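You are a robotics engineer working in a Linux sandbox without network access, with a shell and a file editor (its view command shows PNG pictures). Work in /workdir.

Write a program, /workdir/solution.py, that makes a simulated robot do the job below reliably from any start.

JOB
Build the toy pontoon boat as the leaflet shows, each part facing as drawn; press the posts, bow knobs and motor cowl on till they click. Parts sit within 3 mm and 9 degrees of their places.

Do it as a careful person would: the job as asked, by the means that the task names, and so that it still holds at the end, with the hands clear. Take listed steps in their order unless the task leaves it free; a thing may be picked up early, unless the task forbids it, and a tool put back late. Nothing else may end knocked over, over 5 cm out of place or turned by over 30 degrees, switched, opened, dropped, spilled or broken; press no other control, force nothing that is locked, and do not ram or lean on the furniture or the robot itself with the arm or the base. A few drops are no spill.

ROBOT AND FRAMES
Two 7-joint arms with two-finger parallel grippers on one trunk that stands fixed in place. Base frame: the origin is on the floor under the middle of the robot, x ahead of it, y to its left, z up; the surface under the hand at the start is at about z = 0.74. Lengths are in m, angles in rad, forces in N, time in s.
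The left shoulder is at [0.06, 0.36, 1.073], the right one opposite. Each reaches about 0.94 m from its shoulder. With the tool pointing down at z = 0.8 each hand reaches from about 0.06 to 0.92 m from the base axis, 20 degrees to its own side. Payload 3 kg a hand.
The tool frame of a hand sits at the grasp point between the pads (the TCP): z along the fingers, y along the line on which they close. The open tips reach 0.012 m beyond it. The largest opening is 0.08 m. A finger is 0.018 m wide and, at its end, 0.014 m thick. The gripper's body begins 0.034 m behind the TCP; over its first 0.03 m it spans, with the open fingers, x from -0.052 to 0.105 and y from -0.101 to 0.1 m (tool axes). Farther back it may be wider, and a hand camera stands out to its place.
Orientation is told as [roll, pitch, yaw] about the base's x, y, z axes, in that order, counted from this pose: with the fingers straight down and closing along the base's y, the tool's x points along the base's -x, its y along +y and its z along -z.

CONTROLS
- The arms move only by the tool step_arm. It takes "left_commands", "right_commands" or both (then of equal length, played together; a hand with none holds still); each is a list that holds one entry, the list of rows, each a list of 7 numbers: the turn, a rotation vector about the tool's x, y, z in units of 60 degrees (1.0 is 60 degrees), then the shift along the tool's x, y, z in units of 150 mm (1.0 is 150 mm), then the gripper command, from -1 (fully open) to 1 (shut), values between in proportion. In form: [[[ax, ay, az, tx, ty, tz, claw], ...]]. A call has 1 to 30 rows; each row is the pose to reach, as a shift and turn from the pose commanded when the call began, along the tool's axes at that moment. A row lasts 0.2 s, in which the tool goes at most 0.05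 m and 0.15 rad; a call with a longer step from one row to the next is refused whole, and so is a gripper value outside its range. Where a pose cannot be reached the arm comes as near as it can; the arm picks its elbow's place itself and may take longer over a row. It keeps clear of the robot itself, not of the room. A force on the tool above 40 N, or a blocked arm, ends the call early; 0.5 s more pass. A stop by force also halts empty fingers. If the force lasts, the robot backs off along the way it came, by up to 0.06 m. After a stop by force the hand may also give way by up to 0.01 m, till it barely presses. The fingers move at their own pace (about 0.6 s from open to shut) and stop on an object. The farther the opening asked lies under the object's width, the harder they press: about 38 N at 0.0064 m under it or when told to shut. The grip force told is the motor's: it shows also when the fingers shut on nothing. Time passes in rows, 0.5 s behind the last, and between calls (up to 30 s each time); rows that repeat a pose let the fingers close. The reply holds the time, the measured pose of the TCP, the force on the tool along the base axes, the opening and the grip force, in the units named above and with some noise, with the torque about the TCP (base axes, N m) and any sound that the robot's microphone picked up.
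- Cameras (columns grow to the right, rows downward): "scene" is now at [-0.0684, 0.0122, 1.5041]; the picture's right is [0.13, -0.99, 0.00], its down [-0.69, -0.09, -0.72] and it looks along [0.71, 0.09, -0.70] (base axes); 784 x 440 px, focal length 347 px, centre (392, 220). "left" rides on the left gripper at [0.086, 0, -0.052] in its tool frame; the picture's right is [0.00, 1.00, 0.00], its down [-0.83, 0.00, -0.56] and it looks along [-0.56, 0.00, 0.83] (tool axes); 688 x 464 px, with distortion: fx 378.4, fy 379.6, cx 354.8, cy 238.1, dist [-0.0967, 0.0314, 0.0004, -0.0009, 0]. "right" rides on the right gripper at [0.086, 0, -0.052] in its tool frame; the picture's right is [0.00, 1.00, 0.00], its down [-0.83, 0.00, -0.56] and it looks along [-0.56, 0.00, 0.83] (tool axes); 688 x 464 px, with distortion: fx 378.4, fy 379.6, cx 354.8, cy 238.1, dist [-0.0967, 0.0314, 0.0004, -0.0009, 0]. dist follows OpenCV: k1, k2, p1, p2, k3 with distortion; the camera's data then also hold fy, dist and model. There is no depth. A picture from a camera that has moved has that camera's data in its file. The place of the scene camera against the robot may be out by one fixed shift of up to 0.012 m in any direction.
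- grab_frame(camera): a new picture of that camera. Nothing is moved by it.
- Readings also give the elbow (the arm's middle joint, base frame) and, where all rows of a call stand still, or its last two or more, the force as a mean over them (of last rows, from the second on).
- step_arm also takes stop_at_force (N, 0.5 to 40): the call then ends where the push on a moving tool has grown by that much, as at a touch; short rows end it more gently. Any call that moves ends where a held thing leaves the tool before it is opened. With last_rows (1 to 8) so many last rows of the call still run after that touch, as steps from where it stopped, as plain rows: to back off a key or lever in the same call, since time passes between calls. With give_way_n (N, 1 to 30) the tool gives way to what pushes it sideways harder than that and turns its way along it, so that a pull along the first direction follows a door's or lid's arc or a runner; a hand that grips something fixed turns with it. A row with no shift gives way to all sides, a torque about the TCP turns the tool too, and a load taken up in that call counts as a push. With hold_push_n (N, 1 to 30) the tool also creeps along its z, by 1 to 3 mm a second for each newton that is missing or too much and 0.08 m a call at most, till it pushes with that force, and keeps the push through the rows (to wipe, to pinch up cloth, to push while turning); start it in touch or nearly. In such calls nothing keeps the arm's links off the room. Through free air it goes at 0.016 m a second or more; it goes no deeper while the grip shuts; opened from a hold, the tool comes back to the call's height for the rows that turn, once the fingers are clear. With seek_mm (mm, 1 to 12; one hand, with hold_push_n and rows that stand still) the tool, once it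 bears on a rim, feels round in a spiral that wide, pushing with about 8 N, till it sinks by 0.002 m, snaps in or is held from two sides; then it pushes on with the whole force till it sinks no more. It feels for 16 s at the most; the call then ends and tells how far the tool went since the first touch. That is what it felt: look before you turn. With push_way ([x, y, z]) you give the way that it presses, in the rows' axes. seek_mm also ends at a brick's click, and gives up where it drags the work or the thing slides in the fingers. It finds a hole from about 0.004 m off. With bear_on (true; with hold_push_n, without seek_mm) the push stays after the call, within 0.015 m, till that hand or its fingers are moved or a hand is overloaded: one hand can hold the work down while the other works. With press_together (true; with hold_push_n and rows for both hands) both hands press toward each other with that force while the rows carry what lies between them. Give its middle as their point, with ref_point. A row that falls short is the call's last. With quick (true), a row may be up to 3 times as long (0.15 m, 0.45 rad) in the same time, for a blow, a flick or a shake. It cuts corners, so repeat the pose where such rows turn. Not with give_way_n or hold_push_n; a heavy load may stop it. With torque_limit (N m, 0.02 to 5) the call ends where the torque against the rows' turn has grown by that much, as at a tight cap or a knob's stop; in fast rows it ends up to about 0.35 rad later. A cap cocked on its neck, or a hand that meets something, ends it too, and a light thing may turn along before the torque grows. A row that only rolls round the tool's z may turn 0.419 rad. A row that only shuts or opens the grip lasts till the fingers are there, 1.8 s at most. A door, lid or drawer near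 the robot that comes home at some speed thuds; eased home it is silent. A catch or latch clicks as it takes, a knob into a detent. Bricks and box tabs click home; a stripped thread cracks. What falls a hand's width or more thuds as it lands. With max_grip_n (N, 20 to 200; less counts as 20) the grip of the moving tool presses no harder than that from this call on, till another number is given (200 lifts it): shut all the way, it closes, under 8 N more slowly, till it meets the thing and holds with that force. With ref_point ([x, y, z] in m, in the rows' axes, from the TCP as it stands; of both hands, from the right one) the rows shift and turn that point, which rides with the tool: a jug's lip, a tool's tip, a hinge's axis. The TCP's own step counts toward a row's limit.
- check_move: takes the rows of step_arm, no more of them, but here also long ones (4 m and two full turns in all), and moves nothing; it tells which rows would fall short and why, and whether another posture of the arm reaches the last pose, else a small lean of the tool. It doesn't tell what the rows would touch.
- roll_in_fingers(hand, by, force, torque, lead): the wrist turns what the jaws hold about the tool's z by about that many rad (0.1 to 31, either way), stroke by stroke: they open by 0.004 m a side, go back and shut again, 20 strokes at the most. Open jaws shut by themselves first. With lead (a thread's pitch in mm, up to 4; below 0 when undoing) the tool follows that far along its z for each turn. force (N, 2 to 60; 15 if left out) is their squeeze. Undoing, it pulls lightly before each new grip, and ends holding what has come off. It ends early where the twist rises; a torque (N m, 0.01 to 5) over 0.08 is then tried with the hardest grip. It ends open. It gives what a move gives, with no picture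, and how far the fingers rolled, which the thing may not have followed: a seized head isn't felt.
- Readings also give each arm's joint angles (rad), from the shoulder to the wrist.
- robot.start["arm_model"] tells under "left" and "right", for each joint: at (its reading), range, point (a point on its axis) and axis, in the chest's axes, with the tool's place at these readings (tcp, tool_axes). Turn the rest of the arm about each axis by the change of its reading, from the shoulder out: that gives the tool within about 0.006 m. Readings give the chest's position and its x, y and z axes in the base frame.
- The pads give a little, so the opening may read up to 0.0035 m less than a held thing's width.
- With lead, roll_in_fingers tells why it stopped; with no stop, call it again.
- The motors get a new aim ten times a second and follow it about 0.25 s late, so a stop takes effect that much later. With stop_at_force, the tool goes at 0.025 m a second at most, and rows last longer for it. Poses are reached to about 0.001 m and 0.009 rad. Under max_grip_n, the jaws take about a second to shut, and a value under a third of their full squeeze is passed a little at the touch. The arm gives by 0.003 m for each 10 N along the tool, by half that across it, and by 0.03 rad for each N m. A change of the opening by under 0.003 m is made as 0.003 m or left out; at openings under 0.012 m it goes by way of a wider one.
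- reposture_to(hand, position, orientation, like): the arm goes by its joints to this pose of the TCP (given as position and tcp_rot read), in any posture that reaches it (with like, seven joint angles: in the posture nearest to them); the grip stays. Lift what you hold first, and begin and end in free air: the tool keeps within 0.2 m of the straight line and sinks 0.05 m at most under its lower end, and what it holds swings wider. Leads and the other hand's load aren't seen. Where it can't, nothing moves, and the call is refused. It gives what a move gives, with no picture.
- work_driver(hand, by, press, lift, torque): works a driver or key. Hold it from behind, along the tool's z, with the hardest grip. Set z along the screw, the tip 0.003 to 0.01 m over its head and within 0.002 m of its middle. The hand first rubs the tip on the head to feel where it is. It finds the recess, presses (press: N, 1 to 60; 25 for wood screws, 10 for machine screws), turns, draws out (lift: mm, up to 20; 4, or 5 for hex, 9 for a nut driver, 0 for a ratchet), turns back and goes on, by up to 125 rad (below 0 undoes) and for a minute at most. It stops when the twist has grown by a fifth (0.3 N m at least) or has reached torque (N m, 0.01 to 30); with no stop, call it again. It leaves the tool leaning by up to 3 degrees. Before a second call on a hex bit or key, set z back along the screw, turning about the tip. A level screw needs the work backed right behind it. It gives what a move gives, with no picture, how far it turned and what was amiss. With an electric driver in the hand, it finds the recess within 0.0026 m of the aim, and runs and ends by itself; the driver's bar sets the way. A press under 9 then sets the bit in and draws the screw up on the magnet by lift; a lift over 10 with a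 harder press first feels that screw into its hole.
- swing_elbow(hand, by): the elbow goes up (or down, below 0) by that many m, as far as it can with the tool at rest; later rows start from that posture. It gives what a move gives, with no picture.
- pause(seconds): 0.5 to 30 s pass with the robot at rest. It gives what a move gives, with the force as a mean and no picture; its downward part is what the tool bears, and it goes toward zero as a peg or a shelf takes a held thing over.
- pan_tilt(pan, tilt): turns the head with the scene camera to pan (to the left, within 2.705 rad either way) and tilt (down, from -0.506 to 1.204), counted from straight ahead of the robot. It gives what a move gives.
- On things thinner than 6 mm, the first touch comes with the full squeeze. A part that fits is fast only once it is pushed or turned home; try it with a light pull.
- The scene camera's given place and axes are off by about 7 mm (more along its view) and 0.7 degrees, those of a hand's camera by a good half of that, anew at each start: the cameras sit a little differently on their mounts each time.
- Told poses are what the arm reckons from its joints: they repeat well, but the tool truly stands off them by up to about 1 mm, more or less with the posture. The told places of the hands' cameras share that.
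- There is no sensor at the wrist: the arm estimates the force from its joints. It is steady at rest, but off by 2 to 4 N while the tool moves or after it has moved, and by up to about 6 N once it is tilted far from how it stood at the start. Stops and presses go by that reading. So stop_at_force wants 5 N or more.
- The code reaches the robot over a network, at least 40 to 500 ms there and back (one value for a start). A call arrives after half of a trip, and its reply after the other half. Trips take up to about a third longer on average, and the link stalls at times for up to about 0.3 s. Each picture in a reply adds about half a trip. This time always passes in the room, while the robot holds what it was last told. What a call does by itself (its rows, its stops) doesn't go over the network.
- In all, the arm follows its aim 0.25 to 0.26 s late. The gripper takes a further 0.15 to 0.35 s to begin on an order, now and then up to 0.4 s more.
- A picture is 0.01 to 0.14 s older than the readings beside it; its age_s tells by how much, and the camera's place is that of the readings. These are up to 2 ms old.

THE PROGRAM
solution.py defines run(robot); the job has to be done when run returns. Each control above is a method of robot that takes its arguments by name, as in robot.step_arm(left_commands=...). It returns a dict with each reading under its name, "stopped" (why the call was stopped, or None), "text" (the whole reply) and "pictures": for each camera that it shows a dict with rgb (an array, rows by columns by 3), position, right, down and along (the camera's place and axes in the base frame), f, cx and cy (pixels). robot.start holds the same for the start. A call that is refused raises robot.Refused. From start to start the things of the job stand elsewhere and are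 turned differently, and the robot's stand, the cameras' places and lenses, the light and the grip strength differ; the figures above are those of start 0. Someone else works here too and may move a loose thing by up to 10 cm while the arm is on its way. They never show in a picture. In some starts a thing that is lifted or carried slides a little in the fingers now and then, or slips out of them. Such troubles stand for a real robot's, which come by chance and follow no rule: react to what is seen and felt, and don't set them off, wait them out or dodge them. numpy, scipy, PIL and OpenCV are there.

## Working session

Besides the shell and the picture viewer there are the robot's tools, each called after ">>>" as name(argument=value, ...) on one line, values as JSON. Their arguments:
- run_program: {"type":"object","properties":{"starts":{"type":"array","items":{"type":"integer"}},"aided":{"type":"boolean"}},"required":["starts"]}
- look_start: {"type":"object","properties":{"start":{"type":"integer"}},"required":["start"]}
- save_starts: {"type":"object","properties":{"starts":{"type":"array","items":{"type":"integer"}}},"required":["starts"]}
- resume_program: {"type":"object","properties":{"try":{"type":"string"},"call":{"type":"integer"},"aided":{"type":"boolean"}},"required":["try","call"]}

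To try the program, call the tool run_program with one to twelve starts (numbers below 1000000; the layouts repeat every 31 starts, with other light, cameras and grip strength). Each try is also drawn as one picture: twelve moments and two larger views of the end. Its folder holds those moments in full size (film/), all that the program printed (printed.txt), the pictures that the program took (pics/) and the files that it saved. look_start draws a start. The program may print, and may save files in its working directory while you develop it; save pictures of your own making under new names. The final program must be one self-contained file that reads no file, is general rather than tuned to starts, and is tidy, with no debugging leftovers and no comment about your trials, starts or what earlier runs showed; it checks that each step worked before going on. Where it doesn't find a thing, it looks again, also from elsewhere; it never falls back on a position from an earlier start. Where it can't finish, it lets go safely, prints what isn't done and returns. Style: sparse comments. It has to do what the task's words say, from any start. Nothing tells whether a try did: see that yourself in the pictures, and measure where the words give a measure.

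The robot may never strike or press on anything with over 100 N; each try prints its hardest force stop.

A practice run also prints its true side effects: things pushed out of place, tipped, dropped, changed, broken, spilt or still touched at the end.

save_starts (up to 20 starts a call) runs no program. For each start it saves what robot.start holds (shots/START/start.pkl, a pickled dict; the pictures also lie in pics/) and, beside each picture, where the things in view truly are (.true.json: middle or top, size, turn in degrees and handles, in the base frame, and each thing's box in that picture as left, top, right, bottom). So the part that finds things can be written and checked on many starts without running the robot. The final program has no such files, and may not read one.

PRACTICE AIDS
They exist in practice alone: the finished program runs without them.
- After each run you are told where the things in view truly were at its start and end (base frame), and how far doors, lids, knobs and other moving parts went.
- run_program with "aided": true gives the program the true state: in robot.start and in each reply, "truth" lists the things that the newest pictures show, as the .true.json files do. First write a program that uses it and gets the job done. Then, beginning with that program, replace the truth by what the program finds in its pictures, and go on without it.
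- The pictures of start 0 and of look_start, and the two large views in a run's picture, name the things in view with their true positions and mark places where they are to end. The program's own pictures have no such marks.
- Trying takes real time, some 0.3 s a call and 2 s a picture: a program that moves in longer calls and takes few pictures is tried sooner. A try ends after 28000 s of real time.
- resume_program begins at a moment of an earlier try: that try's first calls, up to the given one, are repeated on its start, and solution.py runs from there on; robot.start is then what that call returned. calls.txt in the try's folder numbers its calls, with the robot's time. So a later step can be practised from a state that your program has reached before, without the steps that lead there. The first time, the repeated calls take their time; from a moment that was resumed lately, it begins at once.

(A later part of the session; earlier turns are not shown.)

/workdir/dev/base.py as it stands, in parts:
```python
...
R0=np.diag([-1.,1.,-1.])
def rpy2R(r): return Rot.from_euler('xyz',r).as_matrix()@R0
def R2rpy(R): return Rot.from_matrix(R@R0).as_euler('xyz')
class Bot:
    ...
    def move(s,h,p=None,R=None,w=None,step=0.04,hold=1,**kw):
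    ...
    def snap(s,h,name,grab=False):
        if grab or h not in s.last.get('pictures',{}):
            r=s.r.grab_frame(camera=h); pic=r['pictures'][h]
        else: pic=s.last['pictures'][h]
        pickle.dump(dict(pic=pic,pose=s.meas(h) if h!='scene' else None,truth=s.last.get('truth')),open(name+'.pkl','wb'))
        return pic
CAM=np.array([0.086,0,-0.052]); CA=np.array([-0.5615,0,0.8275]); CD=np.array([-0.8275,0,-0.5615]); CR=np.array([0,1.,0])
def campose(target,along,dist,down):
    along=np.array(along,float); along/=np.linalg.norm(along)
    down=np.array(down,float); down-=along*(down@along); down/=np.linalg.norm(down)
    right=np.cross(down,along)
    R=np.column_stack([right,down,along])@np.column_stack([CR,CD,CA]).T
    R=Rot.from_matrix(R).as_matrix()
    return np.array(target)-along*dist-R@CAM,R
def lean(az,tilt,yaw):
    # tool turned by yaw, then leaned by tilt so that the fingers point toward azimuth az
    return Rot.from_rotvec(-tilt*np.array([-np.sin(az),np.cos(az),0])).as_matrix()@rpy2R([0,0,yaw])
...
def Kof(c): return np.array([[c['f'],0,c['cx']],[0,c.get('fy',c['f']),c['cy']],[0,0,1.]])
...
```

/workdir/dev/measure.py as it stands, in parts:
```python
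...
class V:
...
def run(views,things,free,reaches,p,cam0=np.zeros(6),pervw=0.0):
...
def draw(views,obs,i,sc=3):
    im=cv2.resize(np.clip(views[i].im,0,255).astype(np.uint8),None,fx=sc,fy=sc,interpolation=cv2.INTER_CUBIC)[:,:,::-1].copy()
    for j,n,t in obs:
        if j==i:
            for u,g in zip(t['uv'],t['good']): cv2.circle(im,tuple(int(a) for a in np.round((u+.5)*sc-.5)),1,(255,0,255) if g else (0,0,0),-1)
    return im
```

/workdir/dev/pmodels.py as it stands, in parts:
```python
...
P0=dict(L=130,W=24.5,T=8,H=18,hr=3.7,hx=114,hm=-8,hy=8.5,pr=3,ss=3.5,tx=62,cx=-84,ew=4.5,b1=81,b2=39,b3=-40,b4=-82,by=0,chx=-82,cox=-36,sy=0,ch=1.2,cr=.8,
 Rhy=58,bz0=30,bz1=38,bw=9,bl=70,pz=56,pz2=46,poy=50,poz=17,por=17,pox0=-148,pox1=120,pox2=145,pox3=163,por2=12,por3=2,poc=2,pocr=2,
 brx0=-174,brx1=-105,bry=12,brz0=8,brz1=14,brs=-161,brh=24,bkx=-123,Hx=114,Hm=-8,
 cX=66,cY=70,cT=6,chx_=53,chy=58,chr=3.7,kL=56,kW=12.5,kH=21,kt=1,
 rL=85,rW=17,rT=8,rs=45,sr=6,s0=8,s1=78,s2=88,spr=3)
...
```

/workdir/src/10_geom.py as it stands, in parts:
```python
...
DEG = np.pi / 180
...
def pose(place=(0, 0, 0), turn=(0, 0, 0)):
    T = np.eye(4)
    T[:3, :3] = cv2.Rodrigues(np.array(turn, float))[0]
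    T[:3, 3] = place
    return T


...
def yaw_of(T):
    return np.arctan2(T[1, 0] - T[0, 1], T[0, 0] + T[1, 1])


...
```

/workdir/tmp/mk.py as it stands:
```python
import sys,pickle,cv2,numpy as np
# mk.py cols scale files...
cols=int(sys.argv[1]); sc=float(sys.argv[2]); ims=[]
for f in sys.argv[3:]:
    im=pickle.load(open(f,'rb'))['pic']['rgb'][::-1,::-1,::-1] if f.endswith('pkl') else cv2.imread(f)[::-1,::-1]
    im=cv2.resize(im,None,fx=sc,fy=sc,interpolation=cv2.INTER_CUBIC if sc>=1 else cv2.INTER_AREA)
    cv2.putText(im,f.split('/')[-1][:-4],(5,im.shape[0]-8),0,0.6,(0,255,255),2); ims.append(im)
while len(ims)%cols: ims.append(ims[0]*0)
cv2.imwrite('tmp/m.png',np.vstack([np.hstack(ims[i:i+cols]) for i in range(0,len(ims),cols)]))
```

View /workdir/tmp/m.png

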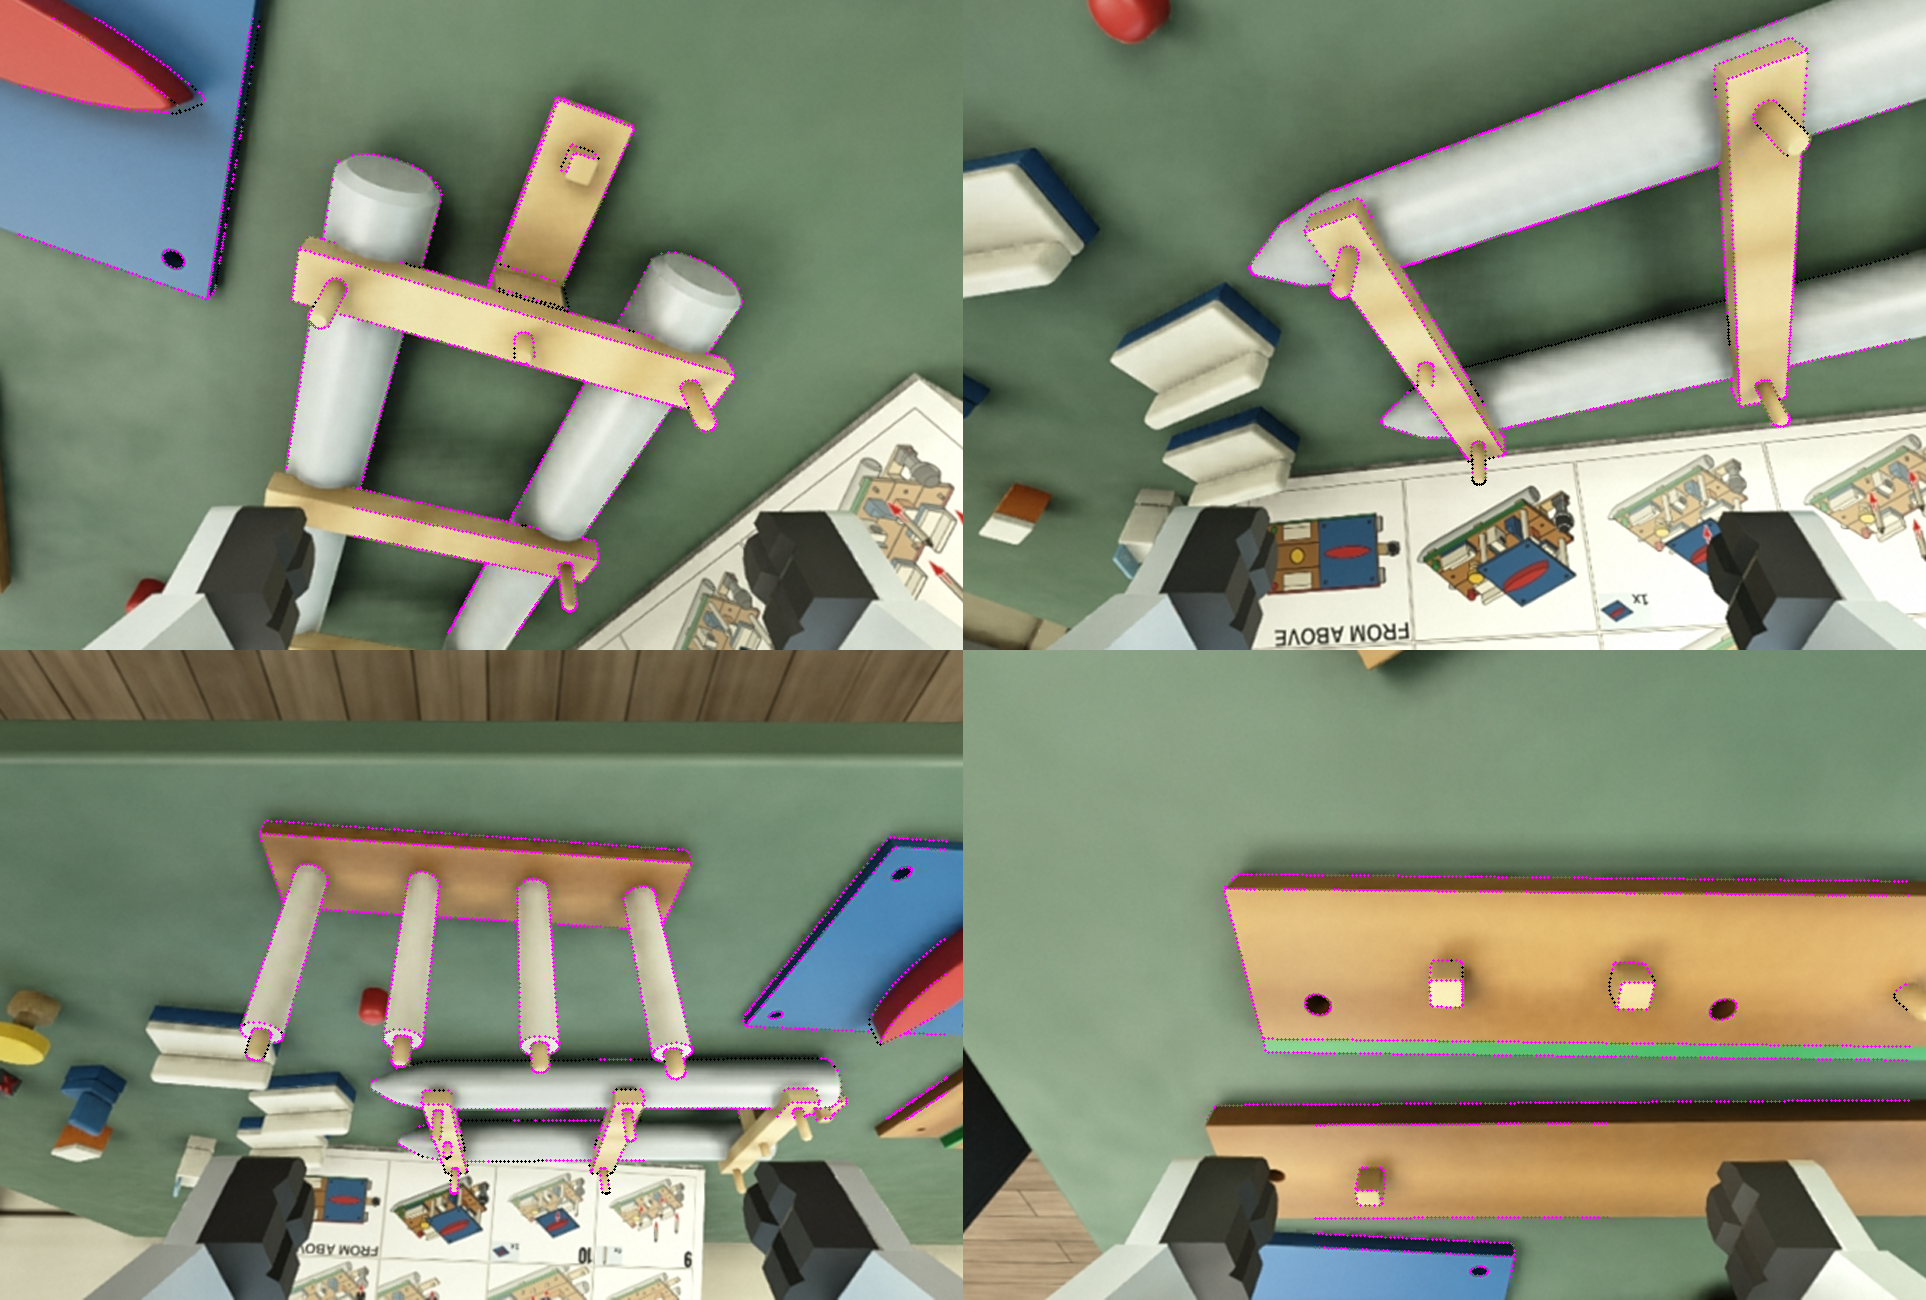

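```bash
cd /workdir; cat > dev/m3.py <<'E'
exec(open('/workdir/dev/measure.py').read())
ks='bench table cowl motor chair console cooler knob'.split()
views=[V(f'runs/008_start4/{k}{i}.pkl') for k in ks for i in range(7)]
at=lambda x,y,a:pose([x,y,.74],Z*a*DEG)
th={k:(k,at(.62,-.37,-90),[f'{k}{i}' for i in range(7)]) for k in ks}
p=dict(P0)
cam,p,obs,cams=run(views,th,[],(24,20,16,12,8,5),p)
free='BL BW Bz1 Bz2 Bz3 Bt Bl0 Bw0 Tr Tz0 Tz1 Tbr Tbz Cr Cz Cz1 Cr1 Mx My Mz Mcx Mcy Mdr Md0 Md1 Mh Mpx Mpz Mpr SX SY Sz1 Sz2 Sz3 St KX KY Kz1 Kz2 Kz3 Ks0 Ks1 Ksy Kwx Kwz Kwr OX OY Oz OX1 OY1 Oz1 Nr Nz Nz1 Nr1'.split()
cam,p,obs,cams=run(views,th,free,(8,6,4,3,3,2,2),p,cam,pervw=0.0002)
print({k:round(float(p[k]),2) for k in free})
for n in th: print(n,th[n][1][:3,3]*1e3,yaw_of(th[n][1])/DEG)
pickle.dump((cam,th,p),open('tmp/m3.pkl','wb'))
ix={v.name:i for i,v in enumerate(views)}
cv2.imwrite('tmp/m.png',np.vstack([np.hstack([draw(views,obs,ix[f'{k}{i}'],2)[476-160:476+160,710-110:710+110] for k in ks]) for i in(0,2,3)]))
E
time python3 dev/m3.py
```

```text
24 8709 med 1.627 [-5.684 -2.32  -3.866] [-0.667 -0.328 -0.106] dz 0.04
20 8805 med 0.886 [-6.377 -1.545 -2.198] [-0.272 -0.055 -0.079] dz -0.22
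16 8881 med 0.841 [-6.394 -1.611 -2.247] [-0.3   -0.054 -0.071] dz -0.17
12 8831 med 0.792 [-6.257 -1.647 -2.282] [-0.312 -0.104 -0.019] dz -0.13
8 8654 med 0.701 [-6.176 -1.493 -2.407] [-0.249 -0.136 -0.032] dz -0.08
5 8281 med 0.602 [-6.141 -1.371 -2.516] [-0.196 -0.148  0.029] dz -0.03
8 8660 med 0.319 [-6.3   -1.23  -4.658] [-0.155 -0.117 -0.038] dz -0.13
6 8474 med 0.283 [-6.237 -1.277 -4.105] [-0.147 -0.134 -0.001] dz -0.14
4 8337 med 0.256 [-6.206 -1.216 -3.377] [-0.115 -0.136  0.009] dz -0.12
3 8029 med 0.23 [-6.209 -1.179 -2.985] [-0.099 -0.131 -0.004] dz -0.11
3 8015 med 0.231 [-6.214 -1.148 -2.997] [-0.087 -0.13  -0.005] dz -0.11
2 7716 med 0.207 [-6.231 -1.077 -2.59 ] [-0.056 -0.119 -0.037] dz -0.11
2 7689 med 0.205 [-6.239 -1.062 -2.606] [-0.05  -0.116 -0.047] dz -0.13
view shifts [0.101 0.085 0.076] 0.30898666361411853
{'BL': 33.04, 'BW': 17.14, 'Bz1': 10.83, 'Bz2': 17.36, 'Bz3': 34.41, 'Bt': 9.29, 'Bl0': 32.29, 'Bw0': 16.34, 'Tr': 15.99, 'Tz0': 24.05, 'Tz1': 33.23, 'Tbr': 10.96, 'Tbz': 9.98, 'Cr': 15.39, 'Cz': 16.54, 'Cz1': 21.14, 'Cr1': 12.79, 'Mx': 12.98, 'My': 10.91, 'Mz': 12.42, 'Mcx': 8.81, 'Mcy': 5.52, 'Mdr': 15.01, 'Md0': 39.06, 'Md1': 47.08, 'Mh': 56.07, 'Mpx': 15.21, 'Mpz': 8.05, 'Mpr': 6.97, 'SX': 11.88, 'SY': 12.88, 'Sz1': 11.58, 'Sz2': 19.09, 'Sz3': 42.2, 'St': 6.83, 'KX': 10.99, 'KY': 16.07, 'Kz1': 11.66, 'Kz2': 36.21, 'Kz3': 45.62, 'Ks0': 6.22, 'Ks1': 8.88, 'Ksy': 15.69, 'Kwx': 14.02, 'Kwz': 27.03, 'Kwr': 8.88, 'OX': 15.83, 'OY': 10.71, 'Oz': 20.27, 'OX1': 16.55, 'OY1': 11.55, 'Oz1': 25.13, 'Nr': 7.38, 'Nz': 13.56, 'Nz1': 15.44, 'Nr1': 6.38}
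bench [ 619.062 -369.417  739.837] -90.13647384109728
table [ 621.211 -370.832  739.837] -91.66461690946757
cowl [ 617.242 -371.125  739.837] -84.38991084349395
motor [ 619.204 -368.581  739.837] -89.732436399094
chair [ 618.296 -370.679  739.837] -89.81061855615086
console [ 619.837 -371.236  739.837] -89.90314439541604
cooler [ 618.695 -370.115  739.837] -89.79800146995683
knob [ 620.465 -369.585  739.837] -76.85343578405026
real	0m14.954s
user	0m17.346s
sys	0m0.317s
```

View /workdir/tmp/m.png

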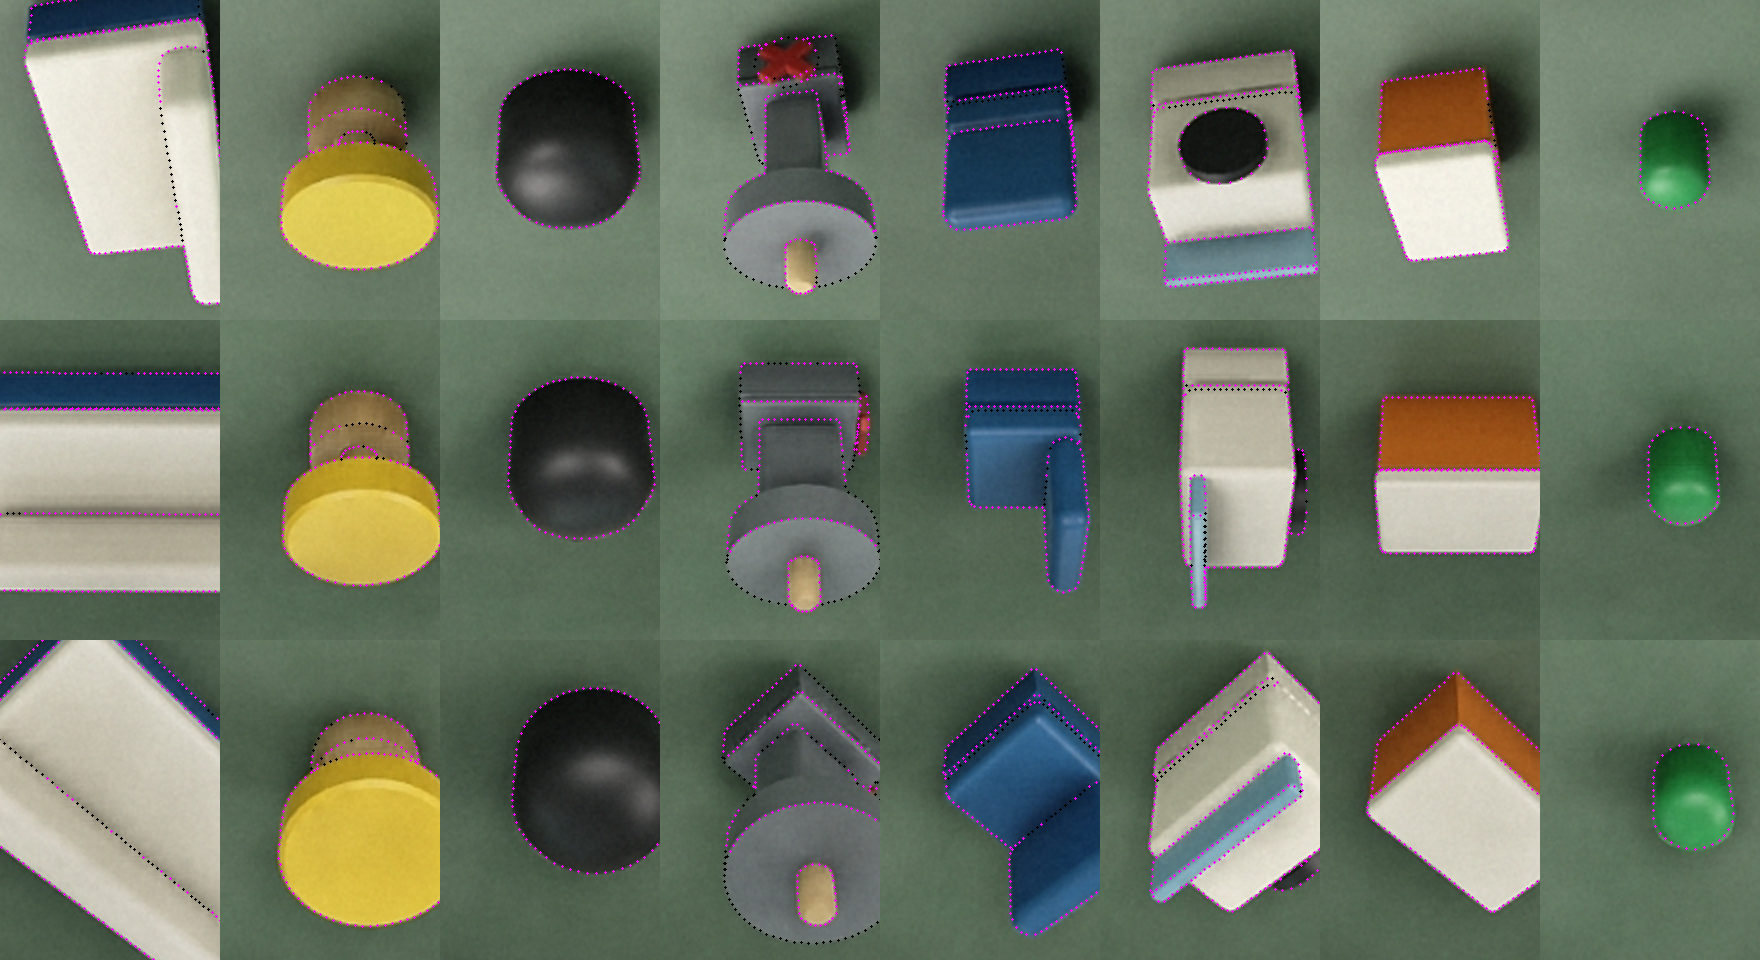

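```bash
cd /workdir
R=runs/008_start4; python3 tmp/mk.py 3 0.85 $R/{bench_held,table_held,motor_held,console_held,knob_held,knob_under}.pkl; python3 - <<'E'
exec(open('/workdir/dev/base.py').read())
import glob
np.set_printoptions(precision=4,suppress=True)
for s in (0,1,2,3,4,31):
    st=pickle.load(open(f'shots/{s}/start.pkl','rb'))
    for h in('left','right'):
        c=st['pictures'][h]; R=rpy2R(st[h+'_tcp_rot']); print(s,h,R.T@(c['position']-st[h+'_position']),R.T@c['along'],R.T@c['right'],c['cx'],c['cy'])
A=[]
for f in glob.glob('runs/007_start7/*.pkl')+glob.glob('runs/008_start4/*[0-6].pkl'):
    d=pickle.load(open(f,'rb')); c=d['pic']; p,R=d['pose']; A.append([*R.T@(c['position']-p),*R.T@c['along'],*R.T@c['right']])
np.set_printoptions(precision=5)
print(np.mean(A,0),np.std(A,0))
E
```

```text
0 left [ 0.086   0.0012 -0.0523] [-0.5612  0.0002  0.8276] [-0.0003  1.     -0.0005] 354.8 238.1
0 right [ 0.0863  0.0002 -0.0517] [-0.5615 -0.0009  0.8275] [-0.0013  1.      0.0002] 354.8 238.1
1 left [ 0.0876  0.0011 -0.052 ] [-0.5624  0.0002  0.8269] [ 0.0002  1.     -0.0002] 354.8 238.1
1 right [ 0.0866  0.0008 -0.0519] [-0.5621  0.0009  0.827 ] [ 0.0001  1.     -0.001 ] 354.8 238.1
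2 left [ 0.0857  0.001  -0.0521] [-0.5623 -0.0004  0.827 ] [0.0016 1.     0.0015] 354.8 238.1
2 right [ 0.0849  0.0005 -0.0504] [-0.5628 -0.0012  0.8265] [-0.0001  1.      0.0013] 354.8 238.1
3 left [ 0.0877  0.0004 -0.0524] [-0.5617  0.0007  0.8274] [-0.0012  1.     -0.0015] 354.8 238.1
3 right [ 0.0871  0.0007 -0.052 ] [-0.5623  0.0006  0.827 ] [-0.0004  1.     -0.0011] 354.8 238.1
4 left [ 0.0873 -0.0005 -0.0522] [-0.561   0.0005  0.8278] [ 0.      1.     -0.0005] 354.8 238.1
4 right [ 0.087   0.0001 -0.0516] [-0.5624  0.0003  0.8269] [0.0009 1.     0.0002] 354.8 238.1
31 left [ 0.0857  0.0013 -0.0524] [-0.5627  0.0008  0.8267] [ 0.      1.     -0.0011] 354.8 238.1
31 right [ 0.0858  0.0004 -0.0522] [-0.5628  0.0009  0.8266] [ 0.      1.     -0.0011] 354.8 238.1
[ 0.0862   0.0001  -0.052   -0.56221 -0.00002  0.827    0.00037  1.
  0.00027] [0.00062 0.00058 0.00021 0.00087 0.00085 0.00059 0.00075 0.00003 0.00096]
```

View /workdir/tmp/m.png

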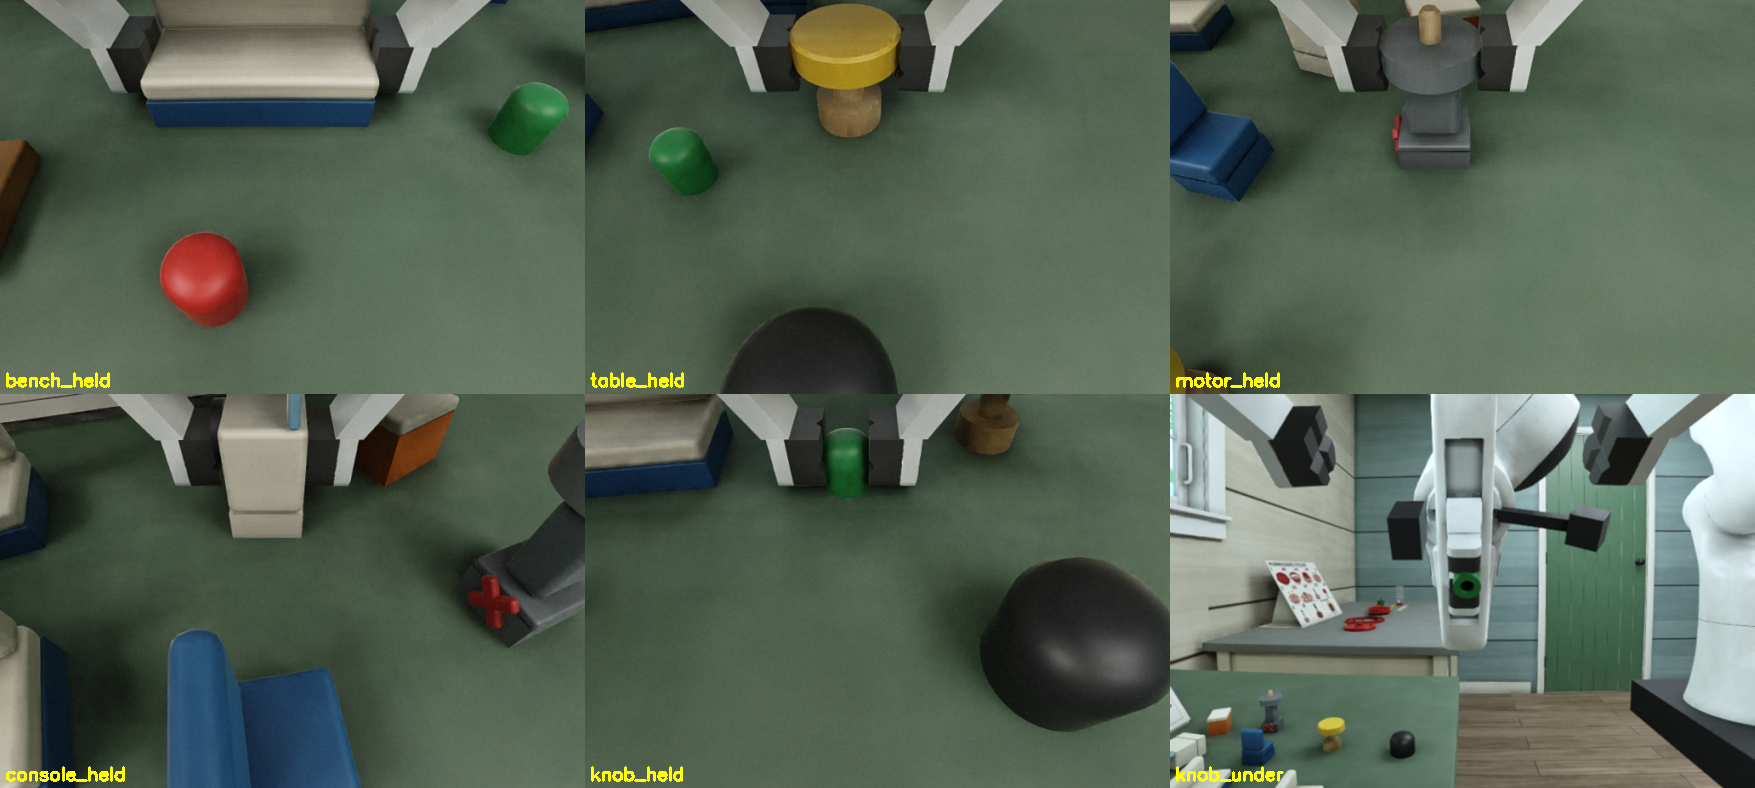

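```bash
cd /workdir; python3 - <<'E'
exec(open('/workdir/dev/base.py').read())
import glob
np.set_printoptions(precision=2,suppress=True)
for f in sorted(glob.glob('runs/007_start7/*.pkl'))[::2]+sorted(glob.glob('runs/008_start4/c[oh][wa]*[0-6].pkl'))+sorted(glob.glob('runs/008_start4/*held.pkl')):
    d=pickle.load(open(f,'rb')); c=d['pic']; p,R=d['pose']; print(f[-12:-4],p,R2rpy(R),(c['position']-p-R@CAM)*1e3)
E
cat > dev/ex6.py <<'E'
def run(robot):
    np.set_printoptions(precision=4,suppress=True)
    b=Bot(robot)
    b.move('right',[0.55,-0.2,1.0],R0)
    p,Rl=campose([0.55,-0.2,1.06],[0,-1,-0.1],0.36,[0,0,1]); print(p,R2rpy(Rl))
    b.move('left',[0.55,0.3,1.0]); b.move('left',p,Rl,hold=3)
    for k,(yaw,w) in enumerate([(0,0.08),(90,0.08),(90,0.03),(-90,0.0)]):
        b.move('right',R=rpy2R([0,0,np.radians(yaw)]),w=w,hold=6); b.snap('left',f'hand{k}'); b.snap('right',f'own{k}'); print(b.last['right_width'])
    b.move('right',[0.75,-0.15,0.92],rpy2R([0,0,0]),w=0.05)
    b.move('right',[0.75,-0.15,0.92],rpy2R([0,0,3.1]))
    b.move('right',[0.75,-0.15,0.92],lean(0.25,0.55,3.14+0.25),hold=3); print(b.last['text']); b.snap('left','hand4')
    p,Rl=campose([0.65,-0.2,1.0],[0,-1,-0.1],0.42,[0,0,1]);b.move('left',p,Rl,hold=3);b.snap('left','hand5');b.snap('right','own5')
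E
cat dev/base.py dev/ex6.py > solution.py
```

```text
rt7/can0 [0.57 0.27 0.9 ] [0. 0. 0.] [ 0.9 -0.5  0.1]
rt7/can2 [0.6  0.25 0.9 ] [-0.    0.18  1.05] [ 1.02 -0.66  0.02]
rt7/can4 [0.61 0.26 0.9 ] [-0.    0.44 -2.09] [1.29 0.07 0.05]
rt7/grn0 [0.74 0.46 0.86] [-0.01  0.34 -1.57] [1.23 0.05 0.38]
rt7/grn2 [0.68 0.47 0.81] [-0.  0.  0.] [ 0.9  -0.71  0.1 ]
t7/hull0 [0.73 0.14 0.94] [0.   0.09 0.  ] [ 0.72 -0.31  0.21]
t7/hull2 [0.74 0.15 0.88] [ 0.   -0.17 -0.17] [ 0.77 -0.5  -0.22]
t7/hull4 [0.78 0.25 0.86] [ 0.   -0.   -1.22] [ 1.   -0.08  0.14]
rt7/mid0 [0.71 0.38 0.86] [-0.    0.35 -1.56] [0.99 0.07 0.73]
rt7/mid2 [0.65 0.39 0.81] [-0.    0.    0.02] [ 0.89 -0.44  0.1 ]
t7/rack0 [0.55 0.06 0.92] [0. 0. 0.] [ 0.9  -0.53 -0.1 ]
t7/rack2 [0.59 0.09 0.9 ] [-0.    0.   -1.57] [ 0.92 -0.1   0.  ]
t7/rack4 [0.6  0.06 0.91] [-0.    0.18 -2.96] [ 1.54 -0.55 -0.21]
rt7/red1 [0.69 0.58 0.81] [ 0.    0.   -1.08] [ 0.98 -0.13 -0.  ]
4/chair0 [ 0.62 -0.35  0.84] [ 0.01 -0.26 -1.75] [-0.86  0.29 -0.06]
4/chair1 [ 0.64 -0.39  0.82] [ 0.    0.25 -0.79] [-0.96 -0.2   0.13]
4/chair2 [ 0.6  -0.37  0.84] [ 0.   -0.26 -0.  ] [-0.67 -0.19  0.25]
4/chair3 [ 0.63 -0.37  0.83] [-0.   -0.    0.79] [-0.84 -0.16 -0.01]
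4/chair4 [ 0.62 -0.4   0.84] [-0.01 -0.26  1.57] [-0.46 -0.47 -0.15]
4/chair5 [ 0.6  -0.35  0.82] [0.   0.44 2.35] [-0.37 -0.36  0.02]
4/chair6 [ 0.64 -0.37  0.84] [ 0.   -0.17  3.13] [-0.17 -0.18 -0.12]
t4/cowl0 [ 0.62 -0.35  0.83] [ 0.01 -0.27 -1.75] [-0.63  0.3  -0.07]
t4/cowl1 [ 0.64 -0.39  0.81] [-0.    0.25 -0.79] [-0.68  0.27  0.13]
t4/cowl2 [ 0.6  -0.37  0.83] [-0.01 -0.27  0.  ] [-0.88  0.04  0.14]
t4/cowl3 [ 0.63 -0.37  0.82] [-0.01 -0.    0.79] [-0.93 -0.   -0.03]
t4/cowl4 [ 0.62 -0.4   0.83] [-0.   -0.26  1.57] [-0.62 -0.31 -0.33]
t4/cowl5 [ 0.6  -0.35  0.81] [0.   0.44 2.35] [-0.27  0.4   0.31]
t4/cowl6 [ 0.64 -0.37  0.83] [ 0.   -0.17  3.14] [-0.3  -0.01 -0.13]
nch_held [ 0.65 -0.11  0.76] [ 0.   -0.    0.11] [-0.79 -0.22 -0.03]
air_held [ 0.74 -0.2   0.76] [ 0. -0.  0.] [-0.95 -0.08 -0.21]
ole_held [ 0.82 -0.22  0.76] [-0.   -0.   -0.18] [-0.77 -0.    0.23]
ler_held [ 0.85 -0.27  0.76] [-0.01 -0.    0.49] [-0.97 -0.33 -0.15]
owl_held [ 0.58 -0.24  0.76] [-0.   -0.    0.01] [-1.05 -0.1  -0.14]
nob_held [ 0.64 -0.19  0.75] [-0. -0.  0.] [-0.79  0.04 -0.16]
tor_held [ 0.77 -0.28  0.78] [-0.    0.    0.21] [-1.04 -0.23 -0.1 ]
ble_held [ 0.67 -0.24  0.77] [ 0. -0.  0.] [-1.   -0.07 -0.33]
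```

>>> run_program(starts=[6], aided=true)

```text
start 6: the program ran to its end; ended at 35 s after 22 calls; force stops 0; side effects: none; picture: runs/009_start6/film.png
truly, at the start (base frame, m): boat hull middle [0.832, 0.168, 0.768], turned -85.0 degrees; middle plank middle [0.699, 0.403, 0.749], turned -1.0 degrees; red edged plank middle [0.792, 0.619, 0.749], turned -24.0 degrees; green edged plank middle [0.764, 0.488, 0.749], turned -3.0 degrees; toy bench middle [0.679, -0.09, 0.757], turned -94.0 degrees; toy bench middle [0.756, -0.075, 0.757], turned -92.0 degrees; toy bench middle [0.862, -0.059, 0.757], turned -102.0 degrees; helm console middle [0.866, -0.212, 0.763], turned -115.0 degrees; helm chair middle [0.761, -0.215, 0.761], turned -105.0 degrees; toy table middle [0.669, -0.239, 0.756], turned -67.0 degrees; toy cooler middle [0.807, -0.234, 0.752], turned -97.0 degrees; toy outboard middle [0.749, -0.302, 0.768], turned -88.0 degrees; boat canopy middle [0.62, 0.273, 0.75], turned -11.0 degrees; motor cowl middle [0.556, -0.259, 0.752], turned -84.0 degrees; red bow knob middle [0.717, -0.206, 0.748], turned -121.0 degrees; green bow knob middle [0.675, -0.184, 0.748], turned -102.0 degrees
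truly, at the end (base frame, m): boat hull middle [0.832, 0.168, 0.768], turned -85.0 degrees; middle plank middle [0.699, 0.403, 0.749], turned -1.0 degrees; red edged plank middle [0.792, 0.619, 0.749], turned -24.0 degrees; green edged plank middle [0.764, 0.488, 0.749], turned -3.0 degrees; toy bench middle [0.679, -0.09, 0.757], turned -94.0 degrees; toy bench middle [0.756, -0.075, 0.757], turned -92.0 degrees; toy bench middle [0.862, -0.059, 0.757], turned -102.0 degrees; helm console middle [0.866, -0.212, 0.763], turned -115.0 degrees; helm chair middle [0.761, -0.215, 0.761], turned -105.0 degrees; toy table middle [0.669, -0.239, 0.756], turned -67.0 degrees; toy cooler middle [0.807, -0.234, 0.752], turned -97.0 degrees; toy outboard middle [0.749, -0.302, 0.768], turned -88.0 degrees; boat canopy middle [0.62, 0.273, 0.75], turned -11.0 degrees; motor cowl middle [0.556, -0.259, 0.752], turned -84.0 degrees; red bow knob middle [0.717, -0.206, 0.748], turned -121.0 degrees; green bow knob middle [0.675, -0.184, 0.748], turned -102.0 degrees
[0.55   0.0632 1.1285] [ 0.     -0.8749 -1.5708]
0.08
0.08
0.0296
0.0
time: 33.1
left_position: [0.55, 0.0631, 1.1288]
left_tcp_rot: [0.002, -0.873, -1.569]
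left_ft_force: [-0.3, -0.8, -1.8]
left_mean force: [-0.31, -1.03, -1.74]
left_wrist_torque: [-0.06, 0.11, -0.14]
left_width: 0.08
left_grasp_force: 0.0
left_joint angles: [0.407, -0.082, -0.047, 2.171, 1.033, 0.981, -1.791]
left_elbow: [0.1129, 0.341, 1.395]
right_position: [0.7499, -0.1497, 0.9204]
right_tcp_rot: [0.0, 0.546, -2.895]
right_ft_force: [-0.8, 0.3, 2.0]
right_mean force: [-0.72, 0.29, 2.05]
right_wrist_torque: [-0.12, 0.01, -0.16]
right_width: 0.0504
right_grasp_force: 0.0
right_joint angles: [-0.305, 0.668, 0.607, 1.829, -1.049, 0.325, -2.354]
right_elbow: [0.312, -0.3901, 1.2789]
right joints allow a turn about the tool's z of: [5.934, -1.396]
chest position: [0.0, 0.0001, 1.0729]
chest axes: [[1.0, 0.0, 0.0], [0.0, 1.0, 0.0], [0.0, 0.0, 1.0]]
head pan, tilt: [0.093, 0.764]
```

```bash
cd /workdir; python3 - <<'E'
exec(open('/workdir/dev/base.py').read())
def rect(f,yaw,xr,zr,off,s=3):
    p=pickle.load(open(f,'rb'))['pic']
    Xs,Zs=np.meshgrid(np.arange(xr[0]*s,xr[1]*s)/s/1e3,np.arange(zr[1]*s,zr[0]*s,-1)/s/1e3)
    P=np.array([0.55,-0.2+off,1.0])+Xs[...,None]*np.array([-1,0,0])+Zs[...,None]*np.array([0,0,1])-p['position']
    C=P.reshape(-1,3)@np.column_stack([p['right'],p['down'],p['along']])
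    uv=cv2.projectPoints(C,np.zeros(3),np.zeros(3),Kof(p),p['dist'])[0].reshape(*Xs.shape,2).astype(np.float32)
    im=cv2.remap(p['rgb'],uv,None,cv2.INTER_CUBIC)[:,:,::-1].copy()
    for x in range(-200,200,20):
        if xr[0]<=x<xr[1]: cv2.line(im,((x-xr[0])*s,0),((x-xr[0])*s,2000),(0,200,255),1); cv2.putText(im,str(x),((x-xr[0])*s+2,20),0,0.4,(0,0,255))
    for y in range(-200,300,20):
        if zr[0]<y<=zr[1]: cv2.line(im,(0,(zr[1]-y)*s),(2000,(zr[1]-y)*s),(0,200,255)); cv2.putText(im,str(y),(2,(zr[1]-y)*s-2),0,0.4,(0,0,255))
    return im
R='runs/009_start6/'
a=np.hstack([rect(R+'hand0.pkl',0,(-100,160),(-30,220),0),rect(R+'hand2.pkl',0,(-130,130),(-30,220),0)])
b=np.hstack([cv2.resize(pickle.load(open(R+n+'.pkl','rb'))['pic']['rgb'][::-1,::-1,::-1],(780,526)) for n in('hand5','own5')])
cv2.imwrite('tmp/m.png',np.vstack([a,b]))
E
```

```text
(no output)
```

View /workdir/tmp/m.png

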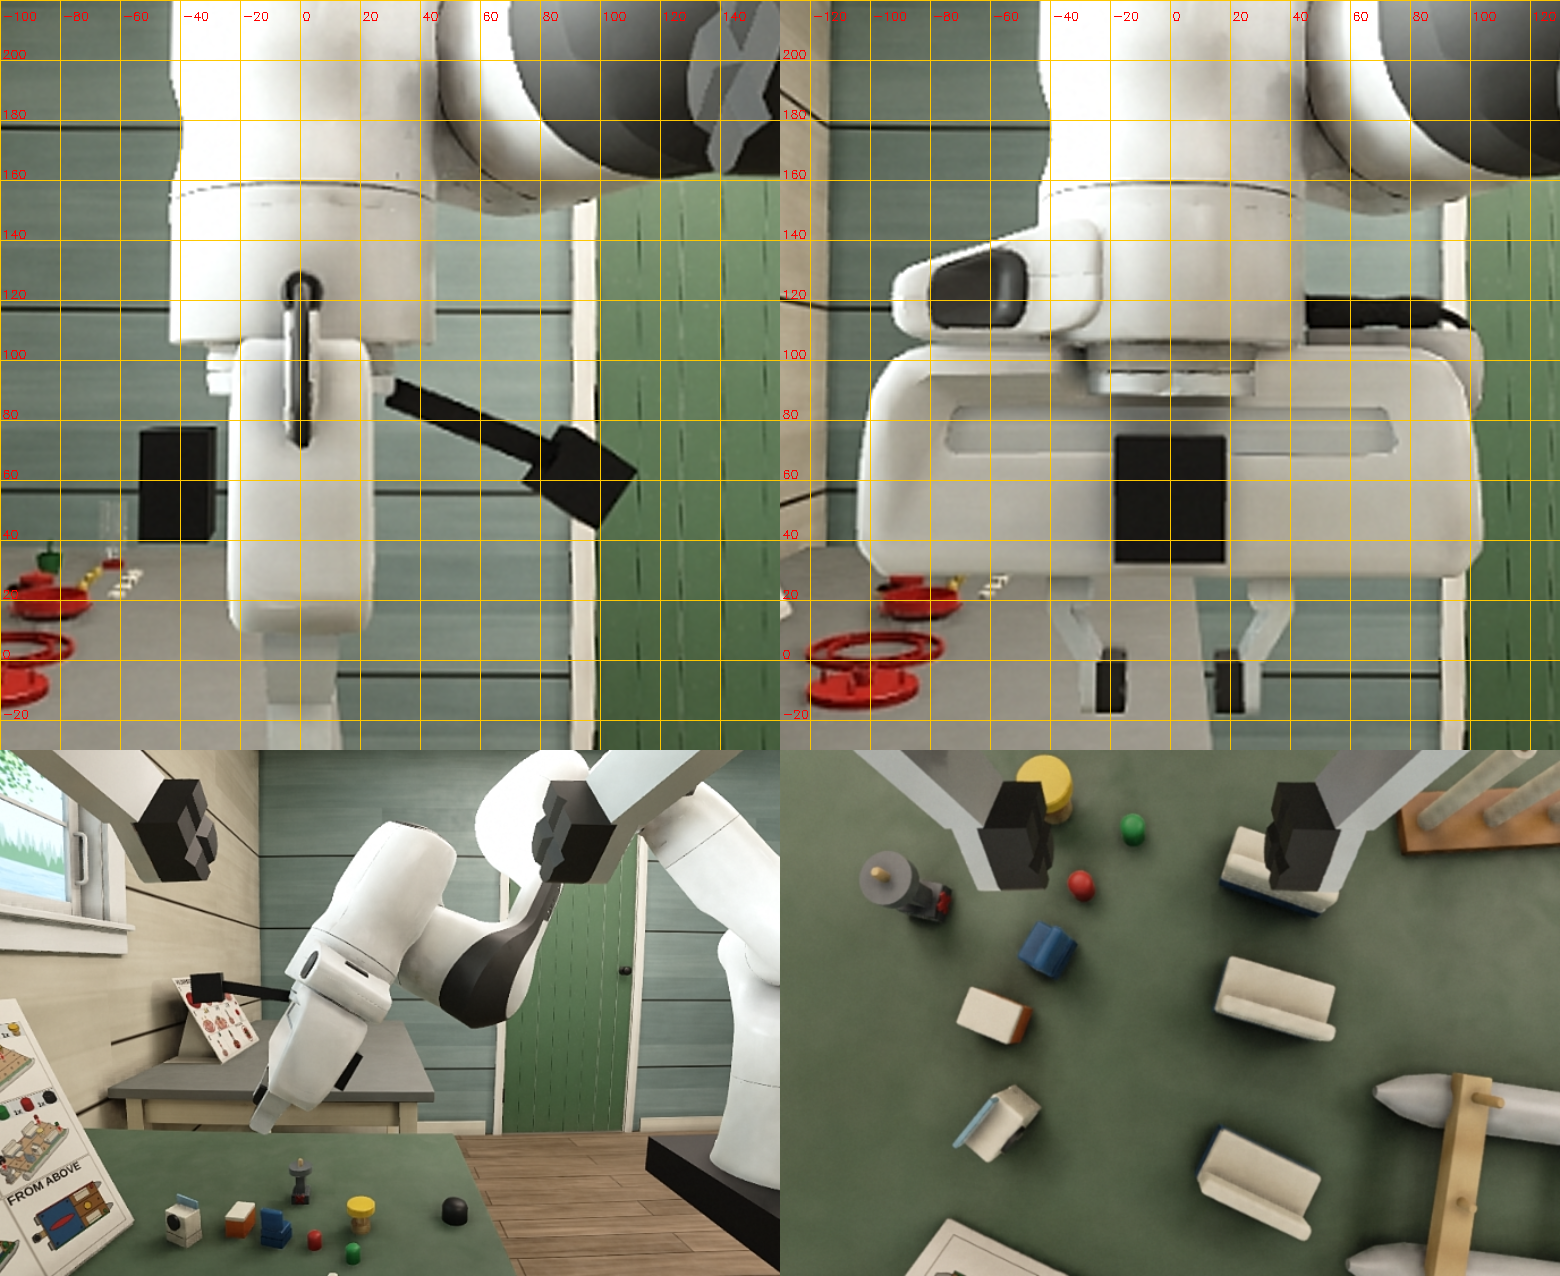

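```bash
cd /workdir
python3 - <<'E'
exec(open('/workdir/dev/base.py').read())
ims=[]
for s in range(12):
    P=pickle.load(open(f'shots/{s}/start.pkl','rb'))['pictures']; p=P['scene']; k=400
    Ys,Xs=np.meshgrid(np.arange(0.95,-0.55,-1/k),np.arange(1.15,0.4,-1/k))
    W=np.dstack([Xs,Ys,0*Xs+0.745]).reshape(-1,3)-p['position']; C=W@np.column_stack([p['right'],p['down'],p['along']])
    uv=(C[:,:2]/C[:,2:]*p['f']+[p['cx'],p['cy']]).reshape(*Xs.shape,2).astype(np.float32)
    im=cv2.remap(p['rgb'],uv,None,cv2.INTER_CUBIC)[:,:,::-1].copy()
    px=lambda x,y:(int((0.95-y)*k),int((1.15-x)*k))
    for y in(.36,-.36): cv2.circle(im,px(.06,y),int(.785*k),(0,255,255),1)
    for x in np.arange(.5,1.1,.1):
        for y in np.arange(-.5,.95,.1): cv2.circle(im,px(x,y),1,(255,255,255),-1)
    cv2.circle(im,px(.5,0),4,(0,0,255),-1); cv2.putText(im,str(s),(5,20),0,.7,(0,255,255),2); ims.append(im)
cv2.imwrite('tmp/m.png',np.vstack([np.hstack(ims[i:i+3]) for i in range(0,12,3)]))
E
```

```text
(no output)
```

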